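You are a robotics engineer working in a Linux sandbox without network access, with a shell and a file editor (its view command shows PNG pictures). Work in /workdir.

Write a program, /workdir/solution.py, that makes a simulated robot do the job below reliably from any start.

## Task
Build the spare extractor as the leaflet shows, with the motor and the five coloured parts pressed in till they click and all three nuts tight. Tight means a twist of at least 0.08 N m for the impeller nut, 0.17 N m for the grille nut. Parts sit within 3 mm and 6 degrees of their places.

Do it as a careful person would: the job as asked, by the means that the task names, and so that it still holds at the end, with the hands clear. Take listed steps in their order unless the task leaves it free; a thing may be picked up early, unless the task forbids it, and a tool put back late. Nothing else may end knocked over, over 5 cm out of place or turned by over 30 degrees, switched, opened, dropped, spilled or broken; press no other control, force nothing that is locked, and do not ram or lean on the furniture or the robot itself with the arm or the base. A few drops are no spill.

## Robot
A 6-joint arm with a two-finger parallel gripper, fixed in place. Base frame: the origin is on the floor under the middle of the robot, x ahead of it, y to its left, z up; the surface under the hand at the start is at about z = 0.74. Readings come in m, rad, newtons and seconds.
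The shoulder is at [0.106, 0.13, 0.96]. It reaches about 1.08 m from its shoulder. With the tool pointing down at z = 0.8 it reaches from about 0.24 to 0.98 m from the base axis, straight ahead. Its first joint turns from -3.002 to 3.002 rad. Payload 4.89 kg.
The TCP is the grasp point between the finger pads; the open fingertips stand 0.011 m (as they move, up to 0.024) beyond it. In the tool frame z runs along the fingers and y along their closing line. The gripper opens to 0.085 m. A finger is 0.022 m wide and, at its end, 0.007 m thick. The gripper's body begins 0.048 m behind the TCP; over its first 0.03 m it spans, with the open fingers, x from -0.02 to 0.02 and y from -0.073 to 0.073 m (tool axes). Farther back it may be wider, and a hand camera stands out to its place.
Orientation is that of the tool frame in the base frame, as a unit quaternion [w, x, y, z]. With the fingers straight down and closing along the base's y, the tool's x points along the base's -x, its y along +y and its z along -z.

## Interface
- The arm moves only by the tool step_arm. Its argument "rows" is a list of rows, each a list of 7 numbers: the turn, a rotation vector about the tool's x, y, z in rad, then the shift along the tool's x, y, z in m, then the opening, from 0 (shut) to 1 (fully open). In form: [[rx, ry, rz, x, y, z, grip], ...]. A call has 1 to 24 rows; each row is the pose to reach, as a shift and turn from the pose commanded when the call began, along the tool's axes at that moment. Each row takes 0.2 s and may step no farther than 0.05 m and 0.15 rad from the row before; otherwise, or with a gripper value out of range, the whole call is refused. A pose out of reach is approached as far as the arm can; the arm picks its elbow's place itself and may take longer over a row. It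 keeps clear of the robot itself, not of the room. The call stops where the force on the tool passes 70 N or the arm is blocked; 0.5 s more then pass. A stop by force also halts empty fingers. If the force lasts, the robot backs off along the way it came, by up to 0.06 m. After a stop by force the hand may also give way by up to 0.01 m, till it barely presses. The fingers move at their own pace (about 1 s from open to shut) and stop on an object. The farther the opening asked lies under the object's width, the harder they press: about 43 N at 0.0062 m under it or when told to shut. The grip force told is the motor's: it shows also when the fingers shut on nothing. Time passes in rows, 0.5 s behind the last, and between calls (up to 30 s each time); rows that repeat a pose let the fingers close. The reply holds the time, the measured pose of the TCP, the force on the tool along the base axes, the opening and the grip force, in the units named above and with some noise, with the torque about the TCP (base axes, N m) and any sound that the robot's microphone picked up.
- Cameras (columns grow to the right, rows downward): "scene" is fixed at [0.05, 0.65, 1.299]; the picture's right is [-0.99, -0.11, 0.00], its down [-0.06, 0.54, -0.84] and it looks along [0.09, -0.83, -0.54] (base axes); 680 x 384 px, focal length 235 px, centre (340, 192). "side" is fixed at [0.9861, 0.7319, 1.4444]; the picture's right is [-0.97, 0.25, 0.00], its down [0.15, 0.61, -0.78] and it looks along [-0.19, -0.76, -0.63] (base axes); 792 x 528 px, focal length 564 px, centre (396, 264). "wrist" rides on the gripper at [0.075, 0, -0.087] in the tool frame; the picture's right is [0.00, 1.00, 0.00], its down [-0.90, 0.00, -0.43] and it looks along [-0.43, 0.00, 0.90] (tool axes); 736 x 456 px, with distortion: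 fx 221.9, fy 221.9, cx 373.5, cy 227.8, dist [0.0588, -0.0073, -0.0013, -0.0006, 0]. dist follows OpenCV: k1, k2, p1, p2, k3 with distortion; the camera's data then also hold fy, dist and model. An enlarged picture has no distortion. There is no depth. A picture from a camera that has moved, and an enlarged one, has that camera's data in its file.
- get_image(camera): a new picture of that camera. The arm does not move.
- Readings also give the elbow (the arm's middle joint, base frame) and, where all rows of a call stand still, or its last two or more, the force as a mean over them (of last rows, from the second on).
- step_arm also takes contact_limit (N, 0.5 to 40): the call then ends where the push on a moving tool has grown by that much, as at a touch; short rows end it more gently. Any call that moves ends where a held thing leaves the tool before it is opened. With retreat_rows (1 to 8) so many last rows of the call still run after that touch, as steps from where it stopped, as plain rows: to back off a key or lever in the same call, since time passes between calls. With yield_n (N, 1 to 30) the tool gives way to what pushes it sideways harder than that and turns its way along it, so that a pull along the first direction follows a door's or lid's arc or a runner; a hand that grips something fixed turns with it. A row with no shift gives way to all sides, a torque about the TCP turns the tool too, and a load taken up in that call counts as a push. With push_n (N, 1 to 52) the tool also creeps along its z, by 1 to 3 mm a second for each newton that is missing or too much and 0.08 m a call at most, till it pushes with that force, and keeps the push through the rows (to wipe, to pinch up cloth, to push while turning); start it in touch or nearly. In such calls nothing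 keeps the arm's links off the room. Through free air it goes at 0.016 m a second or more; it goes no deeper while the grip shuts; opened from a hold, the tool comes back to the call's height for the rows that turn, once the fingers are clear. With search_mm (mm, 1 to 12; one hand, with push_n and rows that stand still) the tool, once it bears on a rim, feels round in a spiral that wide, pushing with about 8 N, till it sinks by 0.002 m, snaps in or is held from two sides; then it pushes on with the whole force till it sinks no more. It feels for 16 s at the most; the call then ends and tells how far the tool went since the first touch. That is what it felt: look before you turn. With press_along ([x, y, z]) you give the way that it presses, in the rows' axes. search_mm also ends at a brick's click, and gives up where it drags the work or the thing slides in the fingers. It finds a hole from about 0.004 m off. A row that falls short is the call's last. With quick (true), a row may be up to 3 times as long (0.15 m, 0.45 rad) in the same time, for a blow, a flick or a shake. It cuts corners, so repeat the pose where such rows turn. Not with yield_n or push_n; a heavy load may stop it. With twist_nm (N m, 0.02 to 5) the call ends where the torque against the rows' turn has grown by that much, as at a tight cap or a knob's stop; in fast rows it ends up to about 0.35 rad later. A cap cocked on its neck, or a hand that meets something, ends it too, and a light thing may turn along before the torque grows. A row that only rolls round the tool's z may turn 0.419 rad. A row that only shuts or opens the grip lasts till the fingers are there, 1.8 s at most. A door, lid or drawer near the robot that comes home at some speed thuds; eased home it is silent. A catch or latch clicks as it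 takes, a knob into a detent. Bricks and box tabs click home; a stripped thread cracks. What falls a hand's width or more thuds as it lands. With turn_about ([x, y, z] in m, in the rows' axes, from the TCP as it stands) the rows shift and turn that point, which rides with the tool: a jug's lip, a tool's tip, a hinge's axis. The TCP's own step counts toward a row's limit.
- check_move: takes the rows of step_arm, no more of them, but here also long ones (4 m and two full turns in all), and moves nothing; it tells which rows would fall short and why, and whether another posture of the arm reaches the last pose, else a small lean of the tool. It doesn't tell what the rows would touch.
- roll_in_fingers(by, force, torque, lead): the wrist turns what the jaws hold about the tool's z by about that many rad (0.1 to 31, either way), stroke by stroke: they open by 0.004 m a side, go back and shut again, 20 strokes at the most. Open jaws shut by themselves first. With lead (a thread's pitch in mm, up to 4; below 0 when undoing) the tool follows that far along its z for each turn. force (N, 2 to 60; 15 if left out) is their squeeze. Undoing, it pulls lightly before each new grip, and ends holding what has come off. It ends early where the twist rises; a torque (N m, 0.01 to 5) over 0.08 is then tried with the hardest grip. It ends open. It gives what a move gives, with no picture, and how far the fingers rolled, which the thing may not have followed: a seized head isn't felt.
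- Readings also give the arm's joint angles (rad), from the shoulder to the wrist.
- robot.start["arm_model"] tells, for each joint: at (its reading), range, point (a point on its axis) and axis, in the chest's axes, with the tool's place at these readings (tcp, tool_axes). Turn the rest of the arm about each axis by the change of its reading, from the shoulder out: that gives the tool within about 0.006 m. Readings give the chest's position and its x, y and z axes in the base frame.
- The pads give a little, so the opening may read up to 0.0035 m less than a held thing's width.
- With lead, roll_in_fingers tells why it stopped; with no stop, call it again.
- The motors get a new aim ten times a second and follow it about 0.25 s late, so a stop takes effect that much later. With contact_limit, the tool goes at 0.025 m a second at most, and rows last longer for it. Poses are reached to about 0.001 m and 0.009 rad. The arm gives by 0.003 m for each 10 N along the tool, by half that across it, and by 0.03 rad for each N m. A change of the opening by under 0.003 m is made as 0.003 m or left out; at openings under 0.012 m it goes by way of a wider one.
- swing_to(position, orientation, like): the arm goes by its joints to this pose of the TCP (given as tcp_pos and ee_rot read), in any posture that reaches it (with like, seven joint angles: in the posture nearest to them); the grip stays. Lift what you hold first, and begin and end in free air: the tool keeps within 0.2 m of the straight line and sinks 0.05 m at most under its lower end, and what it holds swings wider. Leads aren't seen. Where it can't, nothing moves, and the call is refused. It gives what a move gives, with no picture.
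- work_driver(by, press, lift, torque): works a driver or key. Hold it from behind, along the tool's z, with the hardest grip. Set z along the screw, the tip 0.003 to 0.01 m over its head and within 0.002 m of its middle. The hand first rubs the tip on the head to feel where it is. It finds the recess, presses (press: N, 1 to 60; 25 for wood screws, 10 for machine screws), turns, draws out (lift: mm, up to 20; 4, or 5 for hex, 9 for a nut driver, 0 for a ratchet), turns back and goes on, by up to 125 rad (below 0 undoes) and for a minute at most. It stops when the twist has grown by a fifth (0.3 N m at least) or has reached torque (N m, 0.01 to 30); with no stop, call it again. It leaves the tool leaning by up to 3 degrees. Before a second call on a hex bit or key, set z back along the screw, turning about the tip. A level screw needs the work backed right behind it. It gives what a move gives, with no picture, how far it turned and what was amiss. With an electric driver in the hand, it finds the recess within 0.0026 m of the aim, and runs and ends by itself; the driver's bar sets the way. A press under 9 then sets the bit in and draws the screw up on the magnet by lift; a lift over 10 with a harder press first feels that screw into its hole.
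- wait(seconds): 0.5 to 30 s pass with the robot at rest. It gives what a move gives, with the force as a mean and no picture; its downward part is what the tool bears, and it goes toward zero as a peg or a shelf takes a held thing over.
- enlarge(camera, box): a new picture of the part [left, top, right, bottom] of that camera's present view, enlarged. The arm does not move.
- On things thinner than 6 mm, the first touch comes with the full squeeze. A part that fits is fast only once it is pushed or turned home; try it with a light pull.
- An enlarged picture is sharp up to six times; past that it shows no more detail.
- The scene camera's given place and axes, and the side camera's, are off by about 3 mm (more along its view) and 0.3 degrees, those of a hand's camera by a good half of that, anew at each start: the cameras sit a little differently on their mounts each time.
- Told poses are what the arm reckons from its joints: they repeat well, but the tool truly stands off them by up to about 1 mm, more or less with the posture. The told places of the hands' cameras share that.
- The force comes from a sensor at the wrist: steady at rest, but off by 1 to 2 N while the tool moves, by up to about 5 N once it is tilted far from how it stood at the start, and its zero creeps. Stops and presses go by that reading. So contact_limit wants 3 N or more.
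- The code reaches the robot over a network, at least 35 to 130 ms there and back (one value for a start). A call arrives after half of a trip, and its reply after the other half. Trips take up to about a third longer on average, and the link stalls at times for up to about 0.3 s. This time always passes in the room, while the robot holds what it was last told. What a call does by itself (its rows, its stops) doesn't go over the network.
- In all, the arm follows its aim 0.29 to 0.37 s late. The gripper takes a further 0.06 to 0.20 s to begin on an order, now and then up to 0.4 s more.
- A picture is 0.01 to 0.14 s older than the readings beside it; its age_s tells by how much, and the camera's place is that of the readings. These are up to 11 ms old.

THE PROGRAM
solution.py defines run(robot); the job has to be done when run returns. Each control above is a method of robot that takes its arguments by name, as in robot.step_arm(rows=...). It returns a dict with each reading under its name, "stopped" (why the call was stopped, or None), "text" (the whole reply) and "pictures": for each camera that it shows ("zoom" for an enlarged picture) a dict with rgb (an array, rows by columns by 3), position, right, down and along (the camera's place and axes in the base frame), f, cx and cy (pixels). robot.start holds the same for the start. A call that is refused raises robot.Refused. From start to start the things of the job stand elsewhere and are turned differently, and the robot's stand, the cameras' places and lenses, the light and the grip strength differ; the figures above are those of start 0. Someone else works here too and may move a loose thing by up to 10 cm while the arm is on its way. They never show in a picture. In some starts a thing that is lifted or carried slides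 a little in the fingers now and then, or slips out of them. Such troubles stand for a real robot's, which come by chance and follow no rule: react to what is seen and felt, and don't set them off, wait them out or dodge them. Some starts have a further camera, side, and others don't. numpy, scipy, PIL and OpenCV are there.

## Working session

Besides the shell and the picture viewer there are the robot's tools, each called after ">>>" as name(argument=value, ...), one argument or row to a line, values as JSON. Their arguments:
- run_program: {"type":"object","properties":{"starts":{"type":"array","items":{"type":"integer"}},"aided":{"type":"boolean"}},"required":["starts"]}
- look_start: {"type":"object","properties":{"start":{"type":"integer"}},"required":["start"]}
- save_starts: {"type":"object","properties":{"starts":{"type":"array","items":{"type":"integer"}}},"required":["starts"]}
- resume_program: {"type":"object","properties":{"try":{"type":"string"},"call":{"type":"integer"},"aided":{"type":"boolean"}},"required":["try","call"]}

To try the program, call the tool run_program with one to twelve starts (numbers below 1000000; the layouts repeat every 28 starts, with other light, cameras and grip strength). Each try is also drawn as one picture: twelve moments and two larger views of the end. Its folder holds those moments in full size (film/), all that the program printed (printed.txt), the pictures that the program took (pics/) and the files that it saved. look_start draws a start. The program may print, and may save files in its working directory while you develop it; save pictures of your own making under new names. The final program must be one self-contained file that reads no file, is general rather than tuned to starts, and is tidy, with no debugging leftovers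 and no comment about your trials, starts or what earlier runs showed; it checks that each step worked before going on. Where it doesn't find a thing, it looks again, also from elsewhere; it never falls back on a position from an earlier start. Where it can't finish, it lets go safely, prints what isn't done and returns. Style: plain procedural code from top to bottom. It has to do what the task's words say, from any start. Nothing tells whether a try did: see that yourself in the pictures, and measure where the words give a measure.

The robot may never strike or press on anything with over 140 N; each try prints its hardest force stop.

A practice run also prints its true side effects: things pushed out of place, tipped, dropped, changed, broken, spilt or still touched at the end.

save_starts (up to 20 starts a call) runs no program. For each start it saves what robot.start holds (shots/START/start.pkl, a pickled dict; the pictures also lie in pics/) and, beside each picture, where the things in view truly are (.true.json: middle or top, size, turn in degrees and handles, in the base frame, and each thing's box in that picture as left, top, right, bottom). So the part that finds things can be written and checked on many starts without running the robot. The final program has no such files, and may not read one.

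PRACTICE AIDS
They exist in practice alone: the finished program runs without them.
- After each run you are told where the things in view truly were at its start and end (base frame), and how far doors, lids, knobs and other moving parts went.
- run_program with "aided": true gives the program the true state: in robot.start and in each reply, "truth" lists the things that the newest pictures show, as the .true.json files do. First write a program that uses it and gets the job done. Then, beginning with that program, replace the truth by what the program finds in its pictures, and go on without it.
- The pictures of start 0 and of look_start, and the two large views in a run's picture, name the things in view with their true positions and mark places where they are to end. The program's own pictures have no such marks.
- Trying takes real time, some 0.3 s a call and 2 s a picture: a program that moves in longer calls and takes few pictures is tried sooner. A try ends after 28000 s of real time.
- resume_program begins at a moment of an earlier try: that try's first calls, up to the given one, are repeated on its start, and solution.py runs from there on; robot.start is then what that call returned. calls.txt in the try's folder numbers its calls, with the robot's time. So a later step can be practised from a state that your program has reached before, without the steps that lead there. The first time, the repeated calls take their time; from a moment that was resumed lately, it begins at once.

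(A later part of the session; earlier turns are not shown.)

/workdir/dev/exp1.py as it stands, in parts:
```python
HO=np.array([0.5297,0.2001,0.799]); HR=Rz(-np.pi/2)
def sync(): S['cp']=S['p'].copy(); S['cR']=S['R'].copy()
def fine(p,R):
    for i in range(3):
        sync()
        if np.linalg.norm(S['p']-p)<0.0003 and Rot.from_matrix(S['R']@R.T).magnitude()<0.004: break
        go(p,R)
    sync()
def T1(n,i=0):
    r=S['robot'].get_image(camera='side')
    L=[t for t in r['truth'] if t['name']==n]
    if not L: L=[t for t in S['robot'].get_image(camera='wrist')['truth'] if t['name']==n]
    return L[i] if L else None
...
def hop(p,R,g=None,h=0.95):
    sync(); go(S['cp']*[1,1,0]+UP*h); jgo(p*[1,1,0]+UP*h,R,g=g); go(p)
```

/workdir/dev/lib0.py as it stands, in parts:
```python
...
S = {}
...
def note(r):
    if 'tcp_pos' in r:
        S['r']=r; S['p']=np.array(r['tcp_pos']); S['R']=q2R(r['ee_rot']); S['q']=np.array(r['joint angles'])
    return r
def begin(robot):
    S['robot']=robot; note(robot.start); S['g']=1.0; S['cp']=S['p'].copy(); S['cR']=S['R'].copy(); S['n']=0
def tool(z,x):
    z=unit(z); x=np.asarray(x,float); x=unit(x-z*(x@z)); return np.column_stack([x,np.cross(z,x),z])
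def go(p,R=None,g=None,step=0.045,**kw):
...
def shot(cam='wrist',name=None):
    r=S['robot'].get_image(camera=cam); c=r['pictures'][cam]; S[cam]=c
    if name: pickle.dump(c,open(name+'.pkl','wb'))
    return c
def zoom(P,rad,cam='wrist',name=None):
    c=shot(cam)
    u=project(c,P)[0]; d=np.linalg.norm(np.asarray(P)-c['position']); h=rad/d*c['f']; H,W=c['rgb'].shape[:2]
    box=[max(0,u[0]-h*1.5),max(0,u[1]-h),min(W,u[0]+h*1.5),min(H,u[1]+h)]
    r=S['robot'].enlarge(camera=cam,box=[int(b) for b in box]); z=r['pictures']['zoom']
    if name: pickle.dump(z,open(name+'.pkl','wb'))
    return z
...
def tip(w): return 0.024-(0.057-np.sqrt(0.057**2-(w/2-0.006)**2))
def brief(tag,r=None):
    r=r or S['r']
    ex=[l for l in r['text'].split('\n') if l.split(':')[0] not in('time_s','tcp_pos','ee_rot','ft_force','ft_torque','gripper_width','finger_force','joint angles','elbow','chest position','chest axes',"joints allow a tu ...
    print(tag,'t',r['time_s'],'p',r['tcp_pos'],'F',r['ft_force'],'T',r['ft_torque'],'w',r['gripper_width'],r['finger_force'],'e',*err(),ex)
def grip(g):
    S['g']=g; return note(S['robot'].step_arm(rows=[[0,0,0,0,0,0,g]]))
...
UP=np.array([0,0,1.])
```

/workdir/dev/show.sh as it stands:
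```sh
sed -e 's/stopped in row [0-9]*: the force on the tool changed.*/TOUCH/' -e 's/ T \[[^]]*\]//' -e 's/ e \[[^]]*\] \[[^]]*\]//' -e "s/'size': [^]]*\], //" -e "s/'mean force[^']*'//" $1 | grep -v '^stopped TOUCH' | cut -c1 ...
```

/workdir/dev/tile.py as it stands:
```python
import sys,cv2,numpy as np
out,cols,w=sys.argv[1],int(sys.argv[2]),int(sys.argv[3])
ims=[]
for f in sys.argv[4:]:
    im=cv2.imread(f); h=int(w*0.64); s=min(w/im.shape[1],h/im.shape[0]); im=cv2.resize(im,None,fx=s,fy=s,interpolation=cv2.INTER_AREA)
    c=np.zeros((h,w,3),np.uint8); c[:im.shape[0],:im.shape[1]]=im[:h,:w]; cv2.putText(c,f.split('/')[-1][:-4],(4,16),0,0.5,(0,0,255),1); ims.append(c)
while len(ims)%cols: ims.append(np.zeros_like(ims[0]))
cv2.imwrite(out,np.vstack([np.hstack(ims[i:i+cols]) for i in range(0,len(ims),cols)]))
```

>>> resume_program(
  try="012_start10",
  call=490,
  aided=true,
)

```text
start 10: the program ran to its end; ended at 851 s after 33 calls; force stops 0; side effects: none; picture: runs/013_start10/film.png
truly, at the start (base frame, m): inlet ring middle [0.703, -0.231, 0.754], turned -35.0 degrees; fan impeller middle [0.611, 0.025, 0.752], turned -106.0 degrees; fan grille middle [0.591, 0.601, 0.766], turned -87.0 degrees; timer module middle [0.636, -0.086, 0.751], turned -57.0 degrees; humidity sensor middle [0.348, -0.059, 0.749], turned 144.0 degrees; terminal block middle [0.342, 0.062, 0.748], turned -57.0 degrees; motor capacitor middle [0.57, 0.428, 0.75], turned 16.0 degrees; pilot lamp middle [0.422, 0.598, 0.747], turned -70.0 degrees; fan motor middle [0.494, 0.033, 0.76], turned -151.0 degrees; impeller nut middle [0.405, 0.486, 0.746], turned 42.0 degrees; grille nut middle [0.682, 0.235, 0.747], turned 171.0 degrees; grille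 nut middle [0.419, 0.027, 0.747], turned -38.0 degrees
truly, at the end (base frame, m): inlet ring middle [0.531, 0.2, 0.813], turned -79.0 degrees; fan impeller middle [0.53, 0.198, 0.819], turned -105.0 degrees; fan grille middle [0.591, 0.601, 0.766], turned -87.0 degrees; timer module middle [0.46, 0.266, 0.812], turned 90.0 degrees; humidity sensor middle [0.46, 0.132, 0.812], turned 91.0 degrees; terminal block middle [0.602, 0.264, 0.813], turned 90.0 degrees; motor capacitor middle [0.598, 0.132, 0.813], turned -171.0 degrees; pilot lamp middle [0.455, 0.2, 0.813], turned 175.0 degrees; fan motor middle [0.53, 0.2, 0.8], turned 80.0 degrees; impeller nut middle [0.53, 0.2, 0.838], turned 44.0 degrees; grille nut middle [0.682, 0.235, 0.747], turned 171.0 degrees; grille nut middle [0.419, 0.027, 0.747], turned -38.0 degrees; extractor fan leaflet middle [0.855, 0.293, 0.873], turned -100.0 degrees
0. 0. 0.] ["stopped in row 1: the force on the tool changed by as much as was asked; the commanded pose now lies on the row's line, as far along as the tool got"]
dz [0.5        0.         6.53145751]
roll t 700.0 p [0.5297, 0.2005, 0.8645] F [0.5, 0.4, 0.3] T [-0.06, 0.07, 0.0] w 0.0384 0.0 e [-0.5  0.4  1.4] [ 0.     0.004 -0.   ] ['mean force: [0.53, 0.45, 0.1]', 'fingers rolled: 6.283', 'strokes: 4']
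dz [0.         0.4        7.93145751]
{'name': 'impeller nut', 'centre': [0.53, 0.2, 0.842], 'size': [0.026, 0.026, 0.013], 'yaw': 44.0, 'tilt': 0, 'foot_top_z': [0.836, 0.849]}
roll t 729.8 p [0.5302, 0.2006, 0.8636] F [0.5, 0.8, 0.1] T [-0.1, 0.06, 0.01] w 0.0384 0.1 e [0.  0.5 0.5] [0.    0.006 0.006] ['mean force: [0.55, 0.55, 0.21]', 'fingers rolled: 6.283', 'strokes: 4']
dz [0.5        0.5        7.03145751]
{'name': 'impeller nut', 'centre': [0.53, 0.2, 0.841], 'size': [0.026, 0.026, 0.013], 'yaw': 45.0, 'tilt': 0, 'foot_top_z': [0.835, 0.848]}
roll t 759.6 p [0.5302, 0.2008, 0.8631] F [0.6, 0.9, 0.3] T [-0.13, 0.07, 0.0] w 0.0384 0.0 e [0.  0.7 0. ] [-0.012  0.016 -0.   ] ['mean force: [0.47, 0.67, 0.35]', 'fingers rolled: 6.283', 'strokes: 4']
dz [0.5        0.7        6.53145751]
{'name': 'impeller nut', 'centre': [0.53, 0.2, 0.841], 'size': [0.026, 0.026, 0.013], 'yaw': 44.0, 'tilt': 0, 'foot_top_z': [0.834, 0.847]}
roll t 790.0 p [0.5307, 0.201, 0.8625] F [0.7, 0.5, 0.0] T [-0.07, 0.1, 0.0] w 0.0384 0.0 e [ 0.5  0.9 -0.6] [-0.018  0.016  0.004] ['mean force: [0.7, 0.37, 0.01]', 'fingers rolled: 6.283', 'strokes: 4']
dz [1.         0.9        5.93145751]
{'name': 'impeller nut', 'centre': [0.53, 0.2, 0.84], 'size': [0.026, 0.026, 0.013], 'yaw': 44.0, 'tilt': 0, 'foot_top_z': [0.833, 0.846]}
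roll t 821.0 p [0.5302, 0.201, 0.862] F [0.5, 0.6, 0.1] T [-0.1, 0.06, 0.0] w 0.0384 0.0 e [ 0.   0.9 -1.1] [-0.024  0.016  0.002] ['mean force: [0.49, 0.39, 0.02]', 'fingers rolled: 6.283', 'strokes: 4']
dz [0.5        0.9        5.43145751]
{'name': 'impeller nut', 'centre': [0.53, 0.2, 0.839], 'size': [0.026, 0.026, 0.013], 'yaw': 44.0, 'tilt': 0, 'foot_top_z': [0.832, 0.845]}
roll t 850.7 p [0.53, 0.2014, 0.8618] F [0.4, 0.4, 0.0] T [-0.08, 0.07, 0.01] w 0.0384 0.2 e [-0.2  1.3 -1.3] [-0.04   0.014  0.002] ['mean force: [0.38, 0.29, -0.31]', 'fingers rolled: 6.283', 'strokes: 4']
dz [0.3        1.3        5.23145751]
{'name': 'impeller nut', 'centre': [0.53, 0.2, 0.838], 'size': [0.026, 0.026, 0.013], 'yaw': 44.0, 'tilt': 0, 'foot_top_z': [0.832, 0.845]}
```

```bash
cd /workdir; tail -1 runs/013_start10/calls.txt; cat dev/lib0.py dev/exp1.py > solution.py; cat >> solution.py <<'E'
def run(robot):
    begin(robot); S['g']=.45
    R=tool(-UP,[-1,0,0]); w=0.026
    s=HO+UP*(0.032+0.002+tip(w))
    fine(s+UP*0.003,R)
    for i in range(2):
        r=note(robot.roll_in_fingers(by=12,force=15,torque=0.12,lead=0.8)); brief('roll'); print('dz',(S['p']-s)*1000); print(T1('impeller nut'))
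    zoom(HO+UP*0.05,0.03)
    print('==== grille')
    t=T1('fan grille'); sync(); go(S['cp']+UP*.08); t=T1('fan grille'); print(t); c=np.array(t['centre']); y=np.radians(t['yaw']); w=0.048
    R=tool(-UP,[np.sin(y),-np.cos(y),0])
    p=c*[1,1,0]+UP*(0.74+0.035+tip(w))
    hop(p+UP*0.03,R,g=0.8); fine(p+UP*0.025,R); go(p,contact_limit=5); brief('at'); grip((w-.007)/.085); brief('grille'); go(p+UP*0.05); brief('lifted'); print(T1('fan grille'))
    s=HO+UP*(0.035+tip(w)); R=tool(-UP,[-1,0,0])
    hop(s+UP*0.06,R,h=1.0); fine(s+UP*0.025,R); shot(); zoom(HO+UP*0.05+HR[:,0]*.076,0.03); go(s-UP*0.003,contact_limit=5); brief('touch'); print('dz',(S['p']-s)*1000)
    sync(); grip(.8); go(S['cp']+UP*.05); print(T1('fan grille'))
    w=0.024
    for c,sx in(([0.682, 0.235],1),([0.419, 0.027],-1)):
        print('==== nut')
        p=np.array([*c,0])+UP*(0.74+0.002+tip(w))
        hop(p+UP*0.08,R,g=0.5); fine(p+UP*0.02,R); go(p,contact_limit=5); brief('at'); grip((w-.007)/.085); brief('nut'); go(p+UP*0.05)
        s=HO+HR[:,0]*sx*.076+UP*(0.032+0.002+tip(w))
        hop(s+UP*0.03,R); fine(s+UP*0.019,R); zoom(s-UP*.01,0.03); go(s-UP*0.002,contact_limit=4); brief('touch'); print('dz',(S['p']-s)*1000)
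        for i in range(6):
            r=note(robot.roll_in_fingers(by=25,force=15,torque=0.25,lead=0.8)); brief('roll'); print('dz',(S['p']-s)*1000)
            print([t['centre'] for t in robot.get_image(camera='side')['truth'] if t['name']=='grille nut'])
            if r['fingers rolled']<24: break
            S['g']=.45; fine(s*[1,1,0]+UP*S['p'][2],R)
        sync(); S['g']=.45; go(S['cp']+UP*.05)
E
```

```text
523 850.9 s enlarge
```

>>> resume_program(
  try="013_start10",
  call=523,
  aided=true,
)

```text
start 10: the program ran to its end; ended at 1078 s after 75 calls; force stops 0; side effects: none; picture: runs/014_start10/film.png
truly, at the start (base frame, m): inlet ring middle [0.703, -0.231, 0.754], turned -35.0 degrees; fan impeller middle [0.611, 0.025, 0.752], turned -106.0 degrees; fan grille middle [0.591, 0.601, 0.766], turned -87.0 degrees; timer module middle [0.636, -0.086, 0.751], turned -57.0 degrees; humidity sensor middle [0.348, -0.059, 0.749], turned 144.0 degrees; terminal block middle [0.342, 0.062, 0.748], turned -57.0 degrees; motor capacitor middle [0.57, 0.428, 0.75], turned 16.0 degrees; pilot lamp middle [0.422, 0.598, 0.747], turned -70.0 degrees; fan motor middle [0.494, 0.033, 0.76], turned -151.0 degrees; impeller nut middle [0.405, 0.486, 0.746], turned 42.0 degrees; grille nut middle [0.682, 0.235, 0.747], turned 171.0 degrees; grille nut middle [0.419, 0.027, 0.747], turned -38.0 degrees
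truly, at the end (base frame, m): inlet ring middle [0.531, 0.2, 0.813], turned -79.0 degrees; fan impeller middle [0.53, 0.198, 0.819], turned -106.0 degrees; fan grille middle [0.529, 0.2, 0.825], turned -90.0 degrees; humidity sensor middle [0.46, 0.132, 0.812], turned 91.0 degrees; fan motor middle [0.53, 0.2, 0.8], turned 79.0 degrees; grille nut middle [0.53, 0.124, 0.841], turned -164.0 degrees; grille nut middle [0.53, 0.276, 0.841], turned 7.0 degrees; extractor fan leaflet middle [0.855, 0.293, 0.873], turned -100.0 degrees
0.] [0. 0. 0.] ["stopped in row 1: the force on the tool changed by as much as was asked; the commanded pose now lies on the row's line, as far along as the tool got"]
dz [ 0.2        -0.1         0.71673087]
{'name': 'fan grille', 'centre': [0.529, 0.2, 0.825], 'size': [0.19, 0.19, 0.053], 'yaw': -90.0, 'tilt': 0, 'foot_top_z': [0.799, 0.852]}
==== nut
at t 915.4 p [0.6819, 0.2343, 0.766] F [0.6, 0.3, 0.2] T [-0.04, 0.1, 0.0] w 0.0425 0.1 e [-0.1  -0.7   0.32] [-0.002 -0.     0.002] []
nut t 917.3 p [0.6819, 0.2342, 0.766] F [0.5, 0.2, 0.3] T [-0.04, 0.08, 0.01] w 0.0236 21.6 e [-0.1  -0.8   0.32] [-0.002 -0.     0.002] ['mean force: [0.53, 0.25, 0.18]']
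stopped stopped in row 1: the force on the tool changed by as much as was asked; the commanded pose now lies on the row's line, as far along as the tool got
touch t 926.5 p [0.5297, 0.1244, 0.8628] F [0.8, 0.7, 0.6] T [-0.03, 0.14, 0.03] w 0.0232 21.0 e [0. 0. 0.] [0. 0. 0.] ["stopped in row 1: the force on the tool changed by as much as was asked; the commanded pose now lies on the row's line, as far along as the tool got"]
dz [0.         0.3        6.11666912]
roll t 989.9 p [0.53, 0.1241, 0.8618] F [0.5, 0.8, 0.5] T [-0.13, 0.08, 0.0] w 0.0353 0.0 e [ 0.3 -0.3 -1. ] [-0.0152 -0.0051 -2.6175] ['mean force: [0.57, 0.74, 0.24]', 'fingers rolled: 18.326', 'strokes: 7']
dz [0.3        0.         5.11666912]
[[0.53, 0.124, 0.841], [0.419, 0.027, 0.747]]
==== nut
at t 1001.9 p [0.4189, 0.0273, 0.7661] F [0.3, 0.5, 0.0] T [-0.08, 0.05, 0.01] w 0.0425 0.1 e [-0.1   0.3   0.42] [ 0.    -0.002  0.   ] []
nut t 1003.9 p [0.4189, 0.0273, 0.7662] F [0.8, 0.8, 0.3] T [-0.12, 0.11, 0.01] w 0.0236 21.6 e [-0.1   0.3   0.52] [0. 0. 0.] ['mean force: [0.53, 0.69, 0.45]']
stopped stopped in row 1: the force on the tool changed by as much as was asked; the commanded pose now lies on the row's line, as far along as the tool got
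touch t 1013.9 p [0.5299, 0.2763, 0.8628] F [1.1, 0.8, -0.1] T [-0.11, 0.1, 0.03] w 0.0236 21.6 e [0. 0. 0.] [0. 0. 0.] ["stopped in row 1: the force on the tool changed by as much as was asked; the commanded pose now lies on the row's line, as far along as the tool got"]
dz [0.2        0.2        6.11666912]
roll t 1077.2 p [0.5303, 0.2765, 0.8615] F [0.9, 1.3, 0.3] T [-0.21, 0.14, 0.01] w 0.0353 0.0 e [ 0.4  0.2 -1.3] [-0.0133  0.0072 -2.2818] ['mean force: [0.9, 1.18, 0.18]', 'fingers rolled: 17.977', 'strokes: 7']
dz [0.6        0.4        4.81666912]
[[0.53, 0.124, 0.841], [0.53, 0.276, 0.841]]
```

```bash
cd /workdir; sh dev/show.sh runs/014_start10/printed.txt | head -16; python3 dev/tile.py dev/a.png 3 600 $(ls runs/014_start10/pics/*zoom.png | tail -4)
```

```text
roll t 870.0 p [0.5298, 0.2003, 0.8596] F [1.2, 0.2, 0.1] w 0.0384 0.2 [, 'fingers rolled: 1.71', 'strokes: 3', 'stopped: the twist at the wrist rose to the torque asked for']
dz [0.1        0.2        3.03145751]
{'name': 'impeller nut', 'centre': [0.53, 0.2, 0.838], 'yaw': -94.0, 'tilt': 0, 'foot_top_z': [0.831, 0.844]}
roll t 882.7 p [0.5298, 0.2005, 0.8597] F [0.9, 0.0, 0.3] w 0.0384 0.1 [, 'fingers rolled: 0.017', 'strokes: 2', 'stopped: the twist at the wrist rose to the torque asked for']
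dz [0.1        0.4        3.13145751]
{'name': 'impeller nut', 'centre': [0.53, 0.2, 0.838], 'yaw': -94.0, 'tilt': 0, 'foot_top_z': [0.831, 0.844]}
==== grille
{'name': 'fan grille', 'centre': [0.591, 0.601, 0.766], 'yaw': -87.0, 'tilt': 0, 'foot_top_z': [0.74, 0.793]}
at t 891.9 p [0.5914, 0.6011, 0.7964] F [0.6, 0.5, 0.1] w 0.0685 0.1 []
grille t 893.9 p [0.5913, 0.601, 0.7966] F [0.6, 0.5, 0.1] w 0.048 25.6 []
lifted t 895.1 p [0.5914, 0.6008, 0.8462] F [0.6, 0.2, -1.8] w 0.048 25.8 []
{'name': 'fan grille', 'centre': [0.591, 0.6, 0.816], 'yaw': -87.0, 'tilt': 0, 'foot_top_z': [0.79, 0.843]}
touch t 905.1 p [0.5299, 0.2, 0.8558] F [1.3, 0.3, 0.3] w 0.048 24.9 ["TOUCH
dz [ 0.2        -0.1         0.71673087]
{'name': 'fan grille', 'centre': [0.529, 0.2, 0.825], 'yaw': -90.0, 'tilt': 0, 'foot_top_z': [0.799, 0.852]}
==== nut
```

View /workdir/dev/a.png

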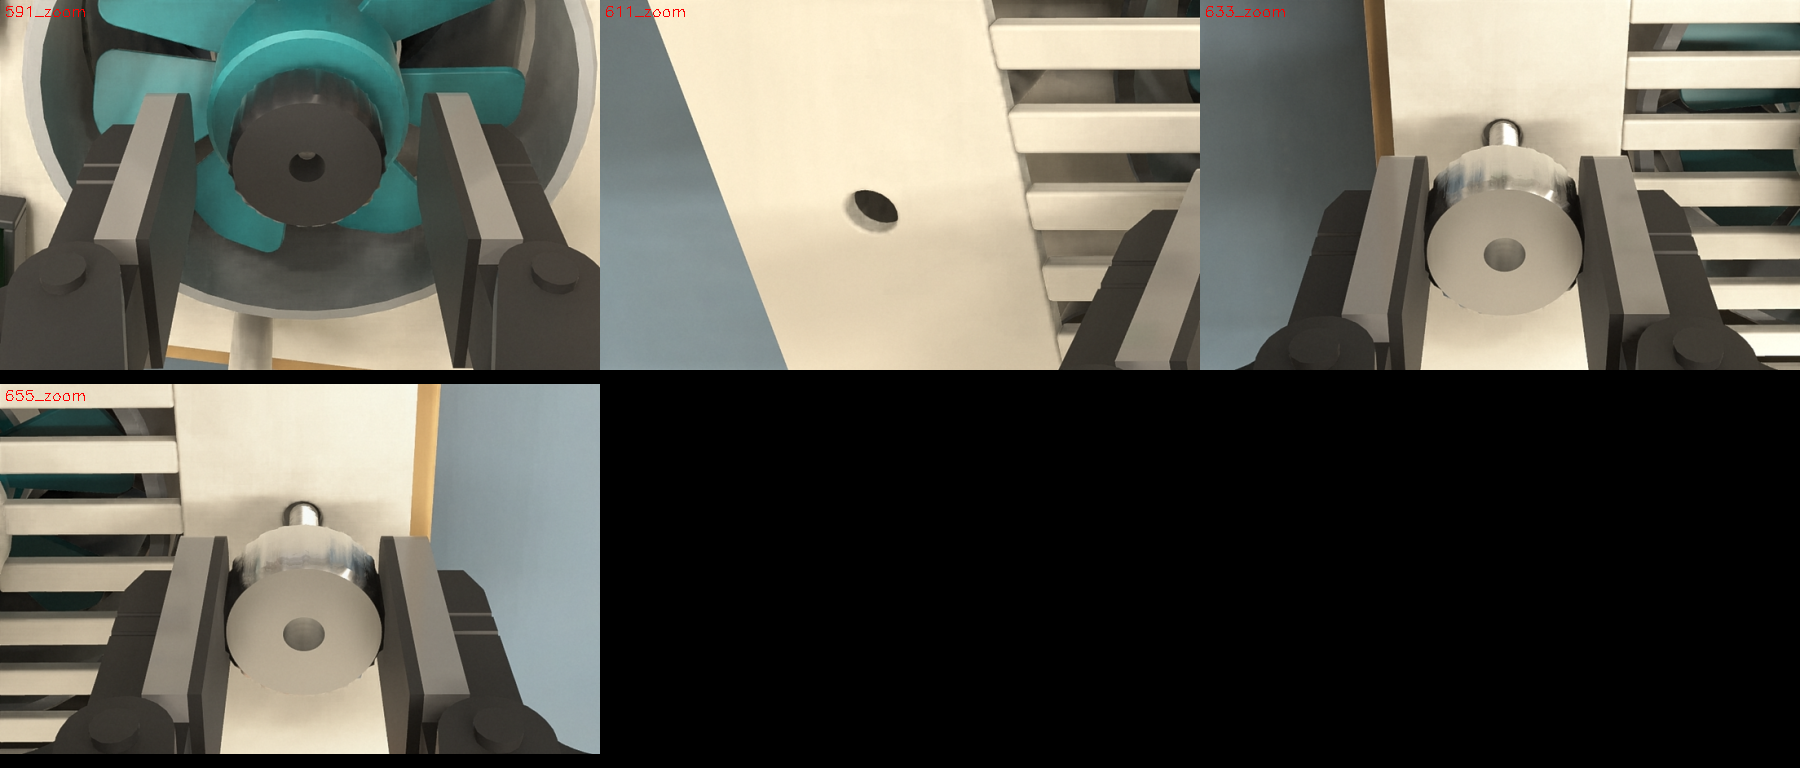

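```bash
cd /workdir; tail -4 runs/014_start10/calls.txt; head -5 runs/014_start10/calls.txt; grep -n roll runs/014_start10/calls.txt; cat dev/lib0.py dev/exp1.py > solution.py; cat >> solution.py <<'E'
def run(robot):
    begin(robot); S['g']=.45
    R=tool(-UP,[-1,0,0]); w=0.024; sx=-1
    s=HO+HR[:,0]*sx*.076+UP*(0.032+0.002+tip(w))
    def N(): print([(t['centre'],t['yaw']) for t in robot.get_image(camera='side')['truth'] if t['name']=='grille nut'])
    go(s+UP*0.003); fine(s+UP*0.003,S['R'])
    for i in range(6):
        r=note(robot.roll_in_fingers(by=25,force=15,torque=0.1,lead=0.8)); brief('roll'); print('dz',(S['p']-s)*1000); N()
        if 'rose' in r['text']: break
        sync(); fine(s+UP*0.002,tool(-UP,S['R'][:,0]))
    for tq in(.17,.22,.27,.33,.4,.5,.7):
        r=note(robot.roll_in_fingers(by=2,force=15,torque=tq,lead=0.8)); brief(f'roll{tq}'); N()
E
```

```text
595 1013.9 s step_arm
596 1077.2 s roll_in_fingers
597 1077.2 s get_image
598 1078.3 s step_arm
1 1.5 s step_arm
2 5.1 s step_arm
3 6.3 s step_arm
4 8.7 s step_arm
5 10.7 s step_arm
510:510 700.0 s roll_in_fingers
512:512 729.8 s roll_in_fingers
514:514 759.6 s roll_in_fingers
516:516 790.0 s roll_in_fingers
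518:518 821.0 s roll_in_fingers
520:520 850.7 s roll_in_fingers
527:527 870.0 s roll_in_fingers
529:529 882.7 s roll_in_fingers
575:575 989.9 s roll_in_fingers
596:596 1077.2 s roll_in_fingers
```

>>> resume_program(
  try="014_start10",
  call=597,
  aided=true,
)

```text
start 10: the program ran to its end; ended at 1292 s after 25 calls; force stops 0; side effects: none; picture: runs/015_start10/film.png
truly, at the start (base frame, m): inlet ring middle [0.703, -0.231, 0.754], turned -35.0 degrees; fan impeller middle [0.611, 0.025, 0.752], turned -106.0 degrees; fan grille middle [0.591, 0.601, 0.766], turned -87.0 degrees; timer module middle [0.636, -0.086, 0.751], turned -57.0 degrees; humidity sensor middle [0.348, -0.059, 0.749], turned 144.0 degrees; terminal block middle [0.342, 0.062, 0.748], turned -57.0 degrees; motor capacitor middle [0.57, 0.428, 0.75], turned 16.0 degrees; pilot lamp middle [0.422, 0.598, 0.747], turned -70.0 degrees; fan motor middle [0.494, 0.033, 0.76], turned -151.0 degrees; impeller nut middle [0.405, 0.486, 0.746], turned 42.0 degrees; grille nut middle [0.682, 0.235, 0.747], turned 171.0 degrees; grille nut middle [0.419, 0.027, 0.747], turned -38.0 degrees
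truly, at the end (base frame, m): inlet ring middle [0.531, 0.2, 0.813], turned -79.0 degrees; fan impeller middle [0.53, 0.198, 0.819], turned -106.0 degrees; fan grille middle [0.529, 0.2, 0.825], turned -90.0 degrees; humidity sensor middle [0.46, 0.132, 0.812], turned 91.0 degrees; fan motor middle [0.53, 0.2, 0.8], turned 79.0 degrees; grille nut middle [0.53, 0.124, 0.841], turned -164.0 degrees; grille nut middle [0.53, 0.276, 0.839], turned -47.0 degrees; extractor fan leaflet middle [0.855, 0.293, 0.873], turned -100.0 degrees
-0.4  0.2] [-0.0134  0.0118  2.5343] ['mean force: [0.4, 0.71, -0.1]', 'fingers rolled: 3.526', 'strokes: 4', 'stopped: the twist at the wrist rose to the torque asked for']
dz [0.4        0.3        2.11666912]
[([0.53, 0.124, 0.841], -164.0), ([0.53, 0.276, 0.839], -31.0)]
roll0.17 t 1191.4 p [0.5302, 0.2763, 0.8589] F [0.5, 0.3, -0.3] T [-0.06, 0.08, -0.01] w 0.0353 0.0 e [ 1.3 -0.5  0.3] [-0.0118  0.0093  2.4718] ['mean force: [0.74, 0.33, -0.25]', 'fingers rolled: 0.0', 'strokes: 2', 'stopped: the twist at the wrist rose to the torque asked for']
[([0.53, 0.124, 0.841], -164.0), ([0.53, 0.276, 0.839], -35.0)]
roll0.22 t 1203.1 p [0.5302, 0.2763, 0.859] F [0.8, 0.5, -0.4] T [-0.08, 0.11, -0.01] w 0.0353 0.1 e [ 1.3 -0.5  0.4] [-0.0116  0.0093  2.4517] ['mean force: [0.58, 0.73, -0.37]', 'fingers rolled: 0.0', 'strokes: 2', 'stopped: the twist at the wrist rose to the torque asked for']
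[([0.53, 0.124, 0.841], -164.0), ([0.53, 0.276, 0.839], -37.0)]
roll0.27 t 1215.5 p [0.5303, 0.2762, 0.8591] F [0.3, 1.2, 0.0] T [-0.19, 0.05, -0.01] w 0.0353 0.0 e [ 1.4 -0.6  0.5] [-0.0121  0.0059  2.3416] ['mean force: [0.32, 1.16, -0.11]', 'fingers rolled: 0.0', 'strokes: 2', 'stopped: the twist at the wrist rose to the torque asked for']
[([0.53, 0.124, 0.841], -164.0), ([0.53, 0.276, 0.839], -42.0)]
roll0.33 t 1228.0 p [0.5304, 0.2762, 0.8592] F [1.0, 0.5, -0.1] T [-0.08, 0.15, 0.0] w 0.0353 0.0 e [ 1.5 -0.6  0.6] [-0.0093  0.0069  2.2716] ['mean force: [0.97, 0.37, -0.15]', 'fingers rolled: 0.0', 'strokes: 2', 'stopped: the twist at the wrist rose to the torque asked for']
[([0.53, 0.124, 0.841], -164.0), ([0.53, 0.276, 0.839], -44.0)]
roll0.4 t 1237.8 p [0.5294, 0.2756, 0.859] F [0.7, 0.9, 0.1] T [-0.13, 0.11, 0.0] w 0.0357 0.1 e [ 0.5 -1.2  0.4] [ 1.000e-04 -1.000e-03  2.733e-01] ['mean force: [0.68, 0.88, -0.07]', 'fingers rolled: 2.007', 'strokes: 2']
[([0.53, 0.124, 0.841], -164.0), ([0.53, 0.276, 0.839], -45.0)]
roll0.5 t 1270.0 p [0.5297, 0.2763, 0.8593] F [0.7, 0.9, -0.3] T [-0.14, 0.11, -0.01] w 0.0357 0.0 e [ 0.8 -0.5  0.7] [0.0071 0.0027 0.3859] ['mean force: [0.94, 0.95, -0.19]', 'fingers rolled: 2.007', 'strokes: 3']
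[([0.53, 0.124, 0.841], -164.0), ([0.53, 0.276, 0.839], -46.0)]
roll0.7 t 1292.4 p [0.5296, 0.2762, 0.8594] F [0.4, 1.3, 0.0] T [-0.2, 0.08, 0.0] w 0.0357 0.0 e [ 0.7 -0.6  0.8] [0.0077 0.0057 0.5143] ['mean force: [0.45, 1.14, -0.17]', 'fingers rolled: 2.007', 'strokes: 3']
[([0.53, 0.124, 0.841], -164.0), ([0.53, 0.276, 0.839], -47.0)]
```

```bash
cd /workdir && ls && cat dev/lib0.py
```

```text
dev
pics
runs
shots
solution.py
start0
import numpy as np, pickle, cv2
from scipy.spatial.transform import Rotation as Rot
S = {}
def unit(v):
    v=np.asarray(v,float); return v/np.linalg.norm(v)
def q2R(q): return Rot.from_quat([q[1],q[2],q[3],q[0]]).as_matrix()
def R2q(R):
    q=Rot.from_matrix(R).as_quat(); return [float(q[3]),float(q[0]),float(q[1]),float(q[2])]
def note(r):
    if 'tcp_pos' in r:
        S['r']=r; S['p']=np.array(r['tcp_pos']); S['R']=q2R(r['ee_rot']); S['q']=np.array(r['joint angles'])
    return r
def begin(robot):
    S['robot']=robot; note(robot.start); S['g']=1.0; S['cp']=S['p'].copy(); S['cR']=S['R'].copy(); S['n']=0
def tool(z,x):
    z=unit(z); x=np.asarray(x,float); x=unit(x-z*(x@z)); return np.column_stack([x,np.cross(z,x),z])
def go(p,R=None,g=None,step=0.045,**kw):
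    if R is None: R=S['cR']
    if g is not None: S['g']=g
    p=np.asarray(p,float)
    while True:
        d=S['cR'].T@(p-S['cp']); w=Rot.from_matrix(S['cR'].T@R).as_rotvec()
        n=max(1,int(np.ceil(max(np.linalg.norm(d)/step,np.linalg.norm(w)/0.14))))
        m=min(n,24)
        rows=[[*map(float,w*i/n),*map(float,d*i/n),S['g']] for i in range(1,m+1)]
        r=note(S['robot'].step_arm(rows=rows,**kw))
        if r['stopped']:
            S['cp']=S['p'].copy(); S['cR']=S['R'].copy(); print('stopped',r['stopped']); return r
        S['cp']=S['cp']+S['cR']@d*m/n; S['cR']=S['cR']@Rot.from_rotvec(w*m/n).as_matrix()
        if m==n: return r
def err():
    return np.round((S['p']-S['cp'])*1000,2), np.round(Rot.from_matrix(S['R']@S['cR'].T).as_rotvec(),4)
def project(c,P):
    P=np.atleast_2d(P)-c['position']
    x,y,z=P@c['right'],P@c['down'],P@c['along']; x=x/z;y=y/z
    if 'dist' in c:
        k1,k2,p1,p2,k3=c['dist']; r2=x*x+y*y; k=1+k1*r2+k2*r2**2+k3*r2**3
        x,y=x*k+2*p1*x*y+p2*(r2+2*x*x), y*k+p1*(r2+2*y*y)+2*p2*x*y
    return np.stack([c['cx']+c['f']*x,c['cy']+c.get('fy',c['f'])*y],-1)
def shot(cam='wrist',name=None):
    r=S['robot'].get_image(camera=cam); c=r['pictures'][cam]; S[cam]=c
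    if name: pickle.dump(c,open(name+'.pkl','wb'))
    return c
def zoom(P,rad,cam='wrist',name=None):
    c=shot(cam)
    u=project(c,P)[0]; d=np.linalg.norm(np.asarray(P)-c['position']); h=rad/d*c['f']; H,W=c['rgb'].shape[:2]
    box=[max(0,u[0]-h*1.5),max(0,u[1]-h),min(W,u[0]+h*1.5),min(H,u[1]+h)]
    r=S['robot'].enlarge(camera=cam,box=[int(b) for b in box]); z=r['pictures']['zoom']
    if name: pickle.dump(z,open(name+'.pkl','wb'))
    return z
CAM=np.array([0.075,0,-0.087])
def view(P,dirn,dist,x):
    """tool pose whose camera looks at P along dirn"""
    a=np.arctan2(0.43,0.9026)
    Rc=tool(dirn,x); R=Rc@Rot.from_rotvec([0,a,0]).as_matrix()
    return np.asarray(P)-unit(dirn)*dist-R@CAM, R
def Rx(a): c,s=np.cos(a),np.sin(a); return np.array([[1,0,0],[0,c,-s],[0,s,c]])
def Ry(a): c,s=np.cos(a),np.sin(a); return np.array([[c,0,s],[0,1,0],[-s,0,c]])
def Rz(a): c,s=np.cos(a),np.sin(a); return np.array([[c,-s,0],[s,c,0],[0,0,1]])
BASE=np.array([0.06,0,0.96]); L1,L2,LAT,L3,L4=0.425,0.392,0.134,0.1,0.2422
FLIP=np.diag([-1.,1,-1])
LO=np.array([-2.967,-1.658,0,0.035,-1.152,-2.967,-3.054]); HI=np.array([2.967,1.955,0,2.862,4.765,2.967,3.054])
def fk(q):
    ph=q[1]+q[3]-q[4]; A=Rz(q[0])
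    R=A@Ry(ph)@Rx(np.pi/2-q[5])@Rz(-q[6])@FLIP
    w=np.array([L1*np.sin(q[1])+L2*np.sin(q[1]+q[3])+L3*np.cos(ph),LAT,L1*np.cos(q[1])+L2*np.cos(q[1]+q[3])-L3*np.sin(ph)])
    return BASE+A@w+L4*R[:,2],R
def ik(p,R):
    w=np.asarray(p)-L4*R[:,2]-BASE; r=np.hypot(w[0],w[1])
    if r<LAT+0.02: return None
    q1=np.arctan2(w[1],w[0])-np.arcsin(LAT/r); M=Rz(-q1)@R@FLIP; z=-M[:,2]
    q6=np.arccos(np.clip(z[1],-1,1)); ph=np.arctan2(-z[0],-z[2])
    N=(Ry(ph)@Rx(np.pi/2-q6)).T@M; q7=-np.arctan2(N[1,0],N[0,0])
    a=np.sqrt(r*r-LAT*LAT)-L3*np.cos(ph); b=w[2]+L3*np.sin(ph)
    c=(a*a+b*b-L1*L1-L2*L2)/(2*L1*L2)
    if abs(c)>1: return None
    q4=np.arccos(c); q2=np.arctan2(a,b)-np.arctan2(L2*np.sin(q4),L1+L2*np.cos(q4))
    q=np.array([q1,q2,0,q4,q2+q4-ph,q6,q7])
    return q if np.all(q>=LO) and np.all(q<=HI) else None
def jgo(p,R,g=None):
    """joint-space move by rows"""
    if g is not None: S['g']=g
    q1=ik(p,R); q0=ik(S['cp'],S['cR'])
    if q1 is None: print('unreachable',p); return None
    n=1
    while True:
        P=[fk(q0+(q1-q0)*i/n) for i in range(n+1)]
        if all(np.linalg.norm(a[0]-b[0])<0.047 and Rot.from_matrix(a[1].T@b[1]).magnitude()<0.145 for a,b in zip(P,P[1:])): break
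        n+=1
    P=P[1:]
    while P:
        rows=[[*map(float,Rot.from_matrix(S['cR'].T@b).as_rotvec()),*map(float,S['cR'].T@(a-S['cp'])),S['g']] for a,b in P[:20]]
        r=note(S['robot'].step_arm(rows=rows))
        if r['stopped']:
            S['cp']=S['p'].copy(); S['cR']=S['R'].copy(); print('stopped',r['stopped']); return r
        S['cp'],S['cR']=P[:20][-1]; P=P[20:]
    return r
def ray(c,u):
    u=np.atleast_2d(u).astype(float); x=(u[:,0]-c['cx'])/c['f']; y=(u[:,1]-c['cy'])/c.get('fy',c['f'])
    if 'dist' in c:
        k1,k2,p1,p2,k3=c['dist']; x0,y0=x,y
        for _ in range(8):
            r2=x*x+y*y; k=1+k1*r2+k2*r2**2+k3*r2**3
            x,y=(x0-2*p1*x*y-p2*(r2+2*x*x))/k,(y0-p1*(r2+2*y*y)-2*p2*x*y)/k
    d=x[:,None]*c['right']+y[:,None]*c['down']+c['along']; return d/np.linalg.norm(d,axis=1)[:,None]
def tri(obs):
    A=np.zeros((3,3));b=np.zeros(3)
    for c,u in obs:
        d=ray(c,u)[0]; M=np.eye(3)-np.outer(d,d); A+=M; b+=M@c['position']
    return np.linalg.solve(A,b)
def onplane(c,u,z):
    d=ray(c,u); return c['position']+d*((z-c['position'][2])/d[:,2])[:,None]
def tip(w): return 0.024-(0.057-np.sqrt(0.057**2-(w/2-0.006)**2))
def brief(tag,r=None):
    r=r or S['r']
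    ex=[l for l in r['text'].split('\n') if l.split(':')[0] not in('time_s','tcp_pos','ee_rot','ft_force','ft_torque','gripper_width','finger_force','joint angles','elbow','chest position','chest axes',"joints allow a turn about the tool's z of")]
    print(tag,'t',r['time_s'],'p',r['tcp_pos'],'F',r['ft_force'],'T',r['ft_torque'],'w',r['gripper_width'],r['finger_force'],'e',*err(),ex)
def grip(g):
    S['g']=g; return note(S['robot'].step_arm(rows=[[0,0,0,0,0,0,g]]))
def truth(n):
    shot('side'); r=S['robot'].get_image(camera='side')
    return [t for t in r['truth'] if t['name']==n]
UP=np.array([0,0,1.])
```

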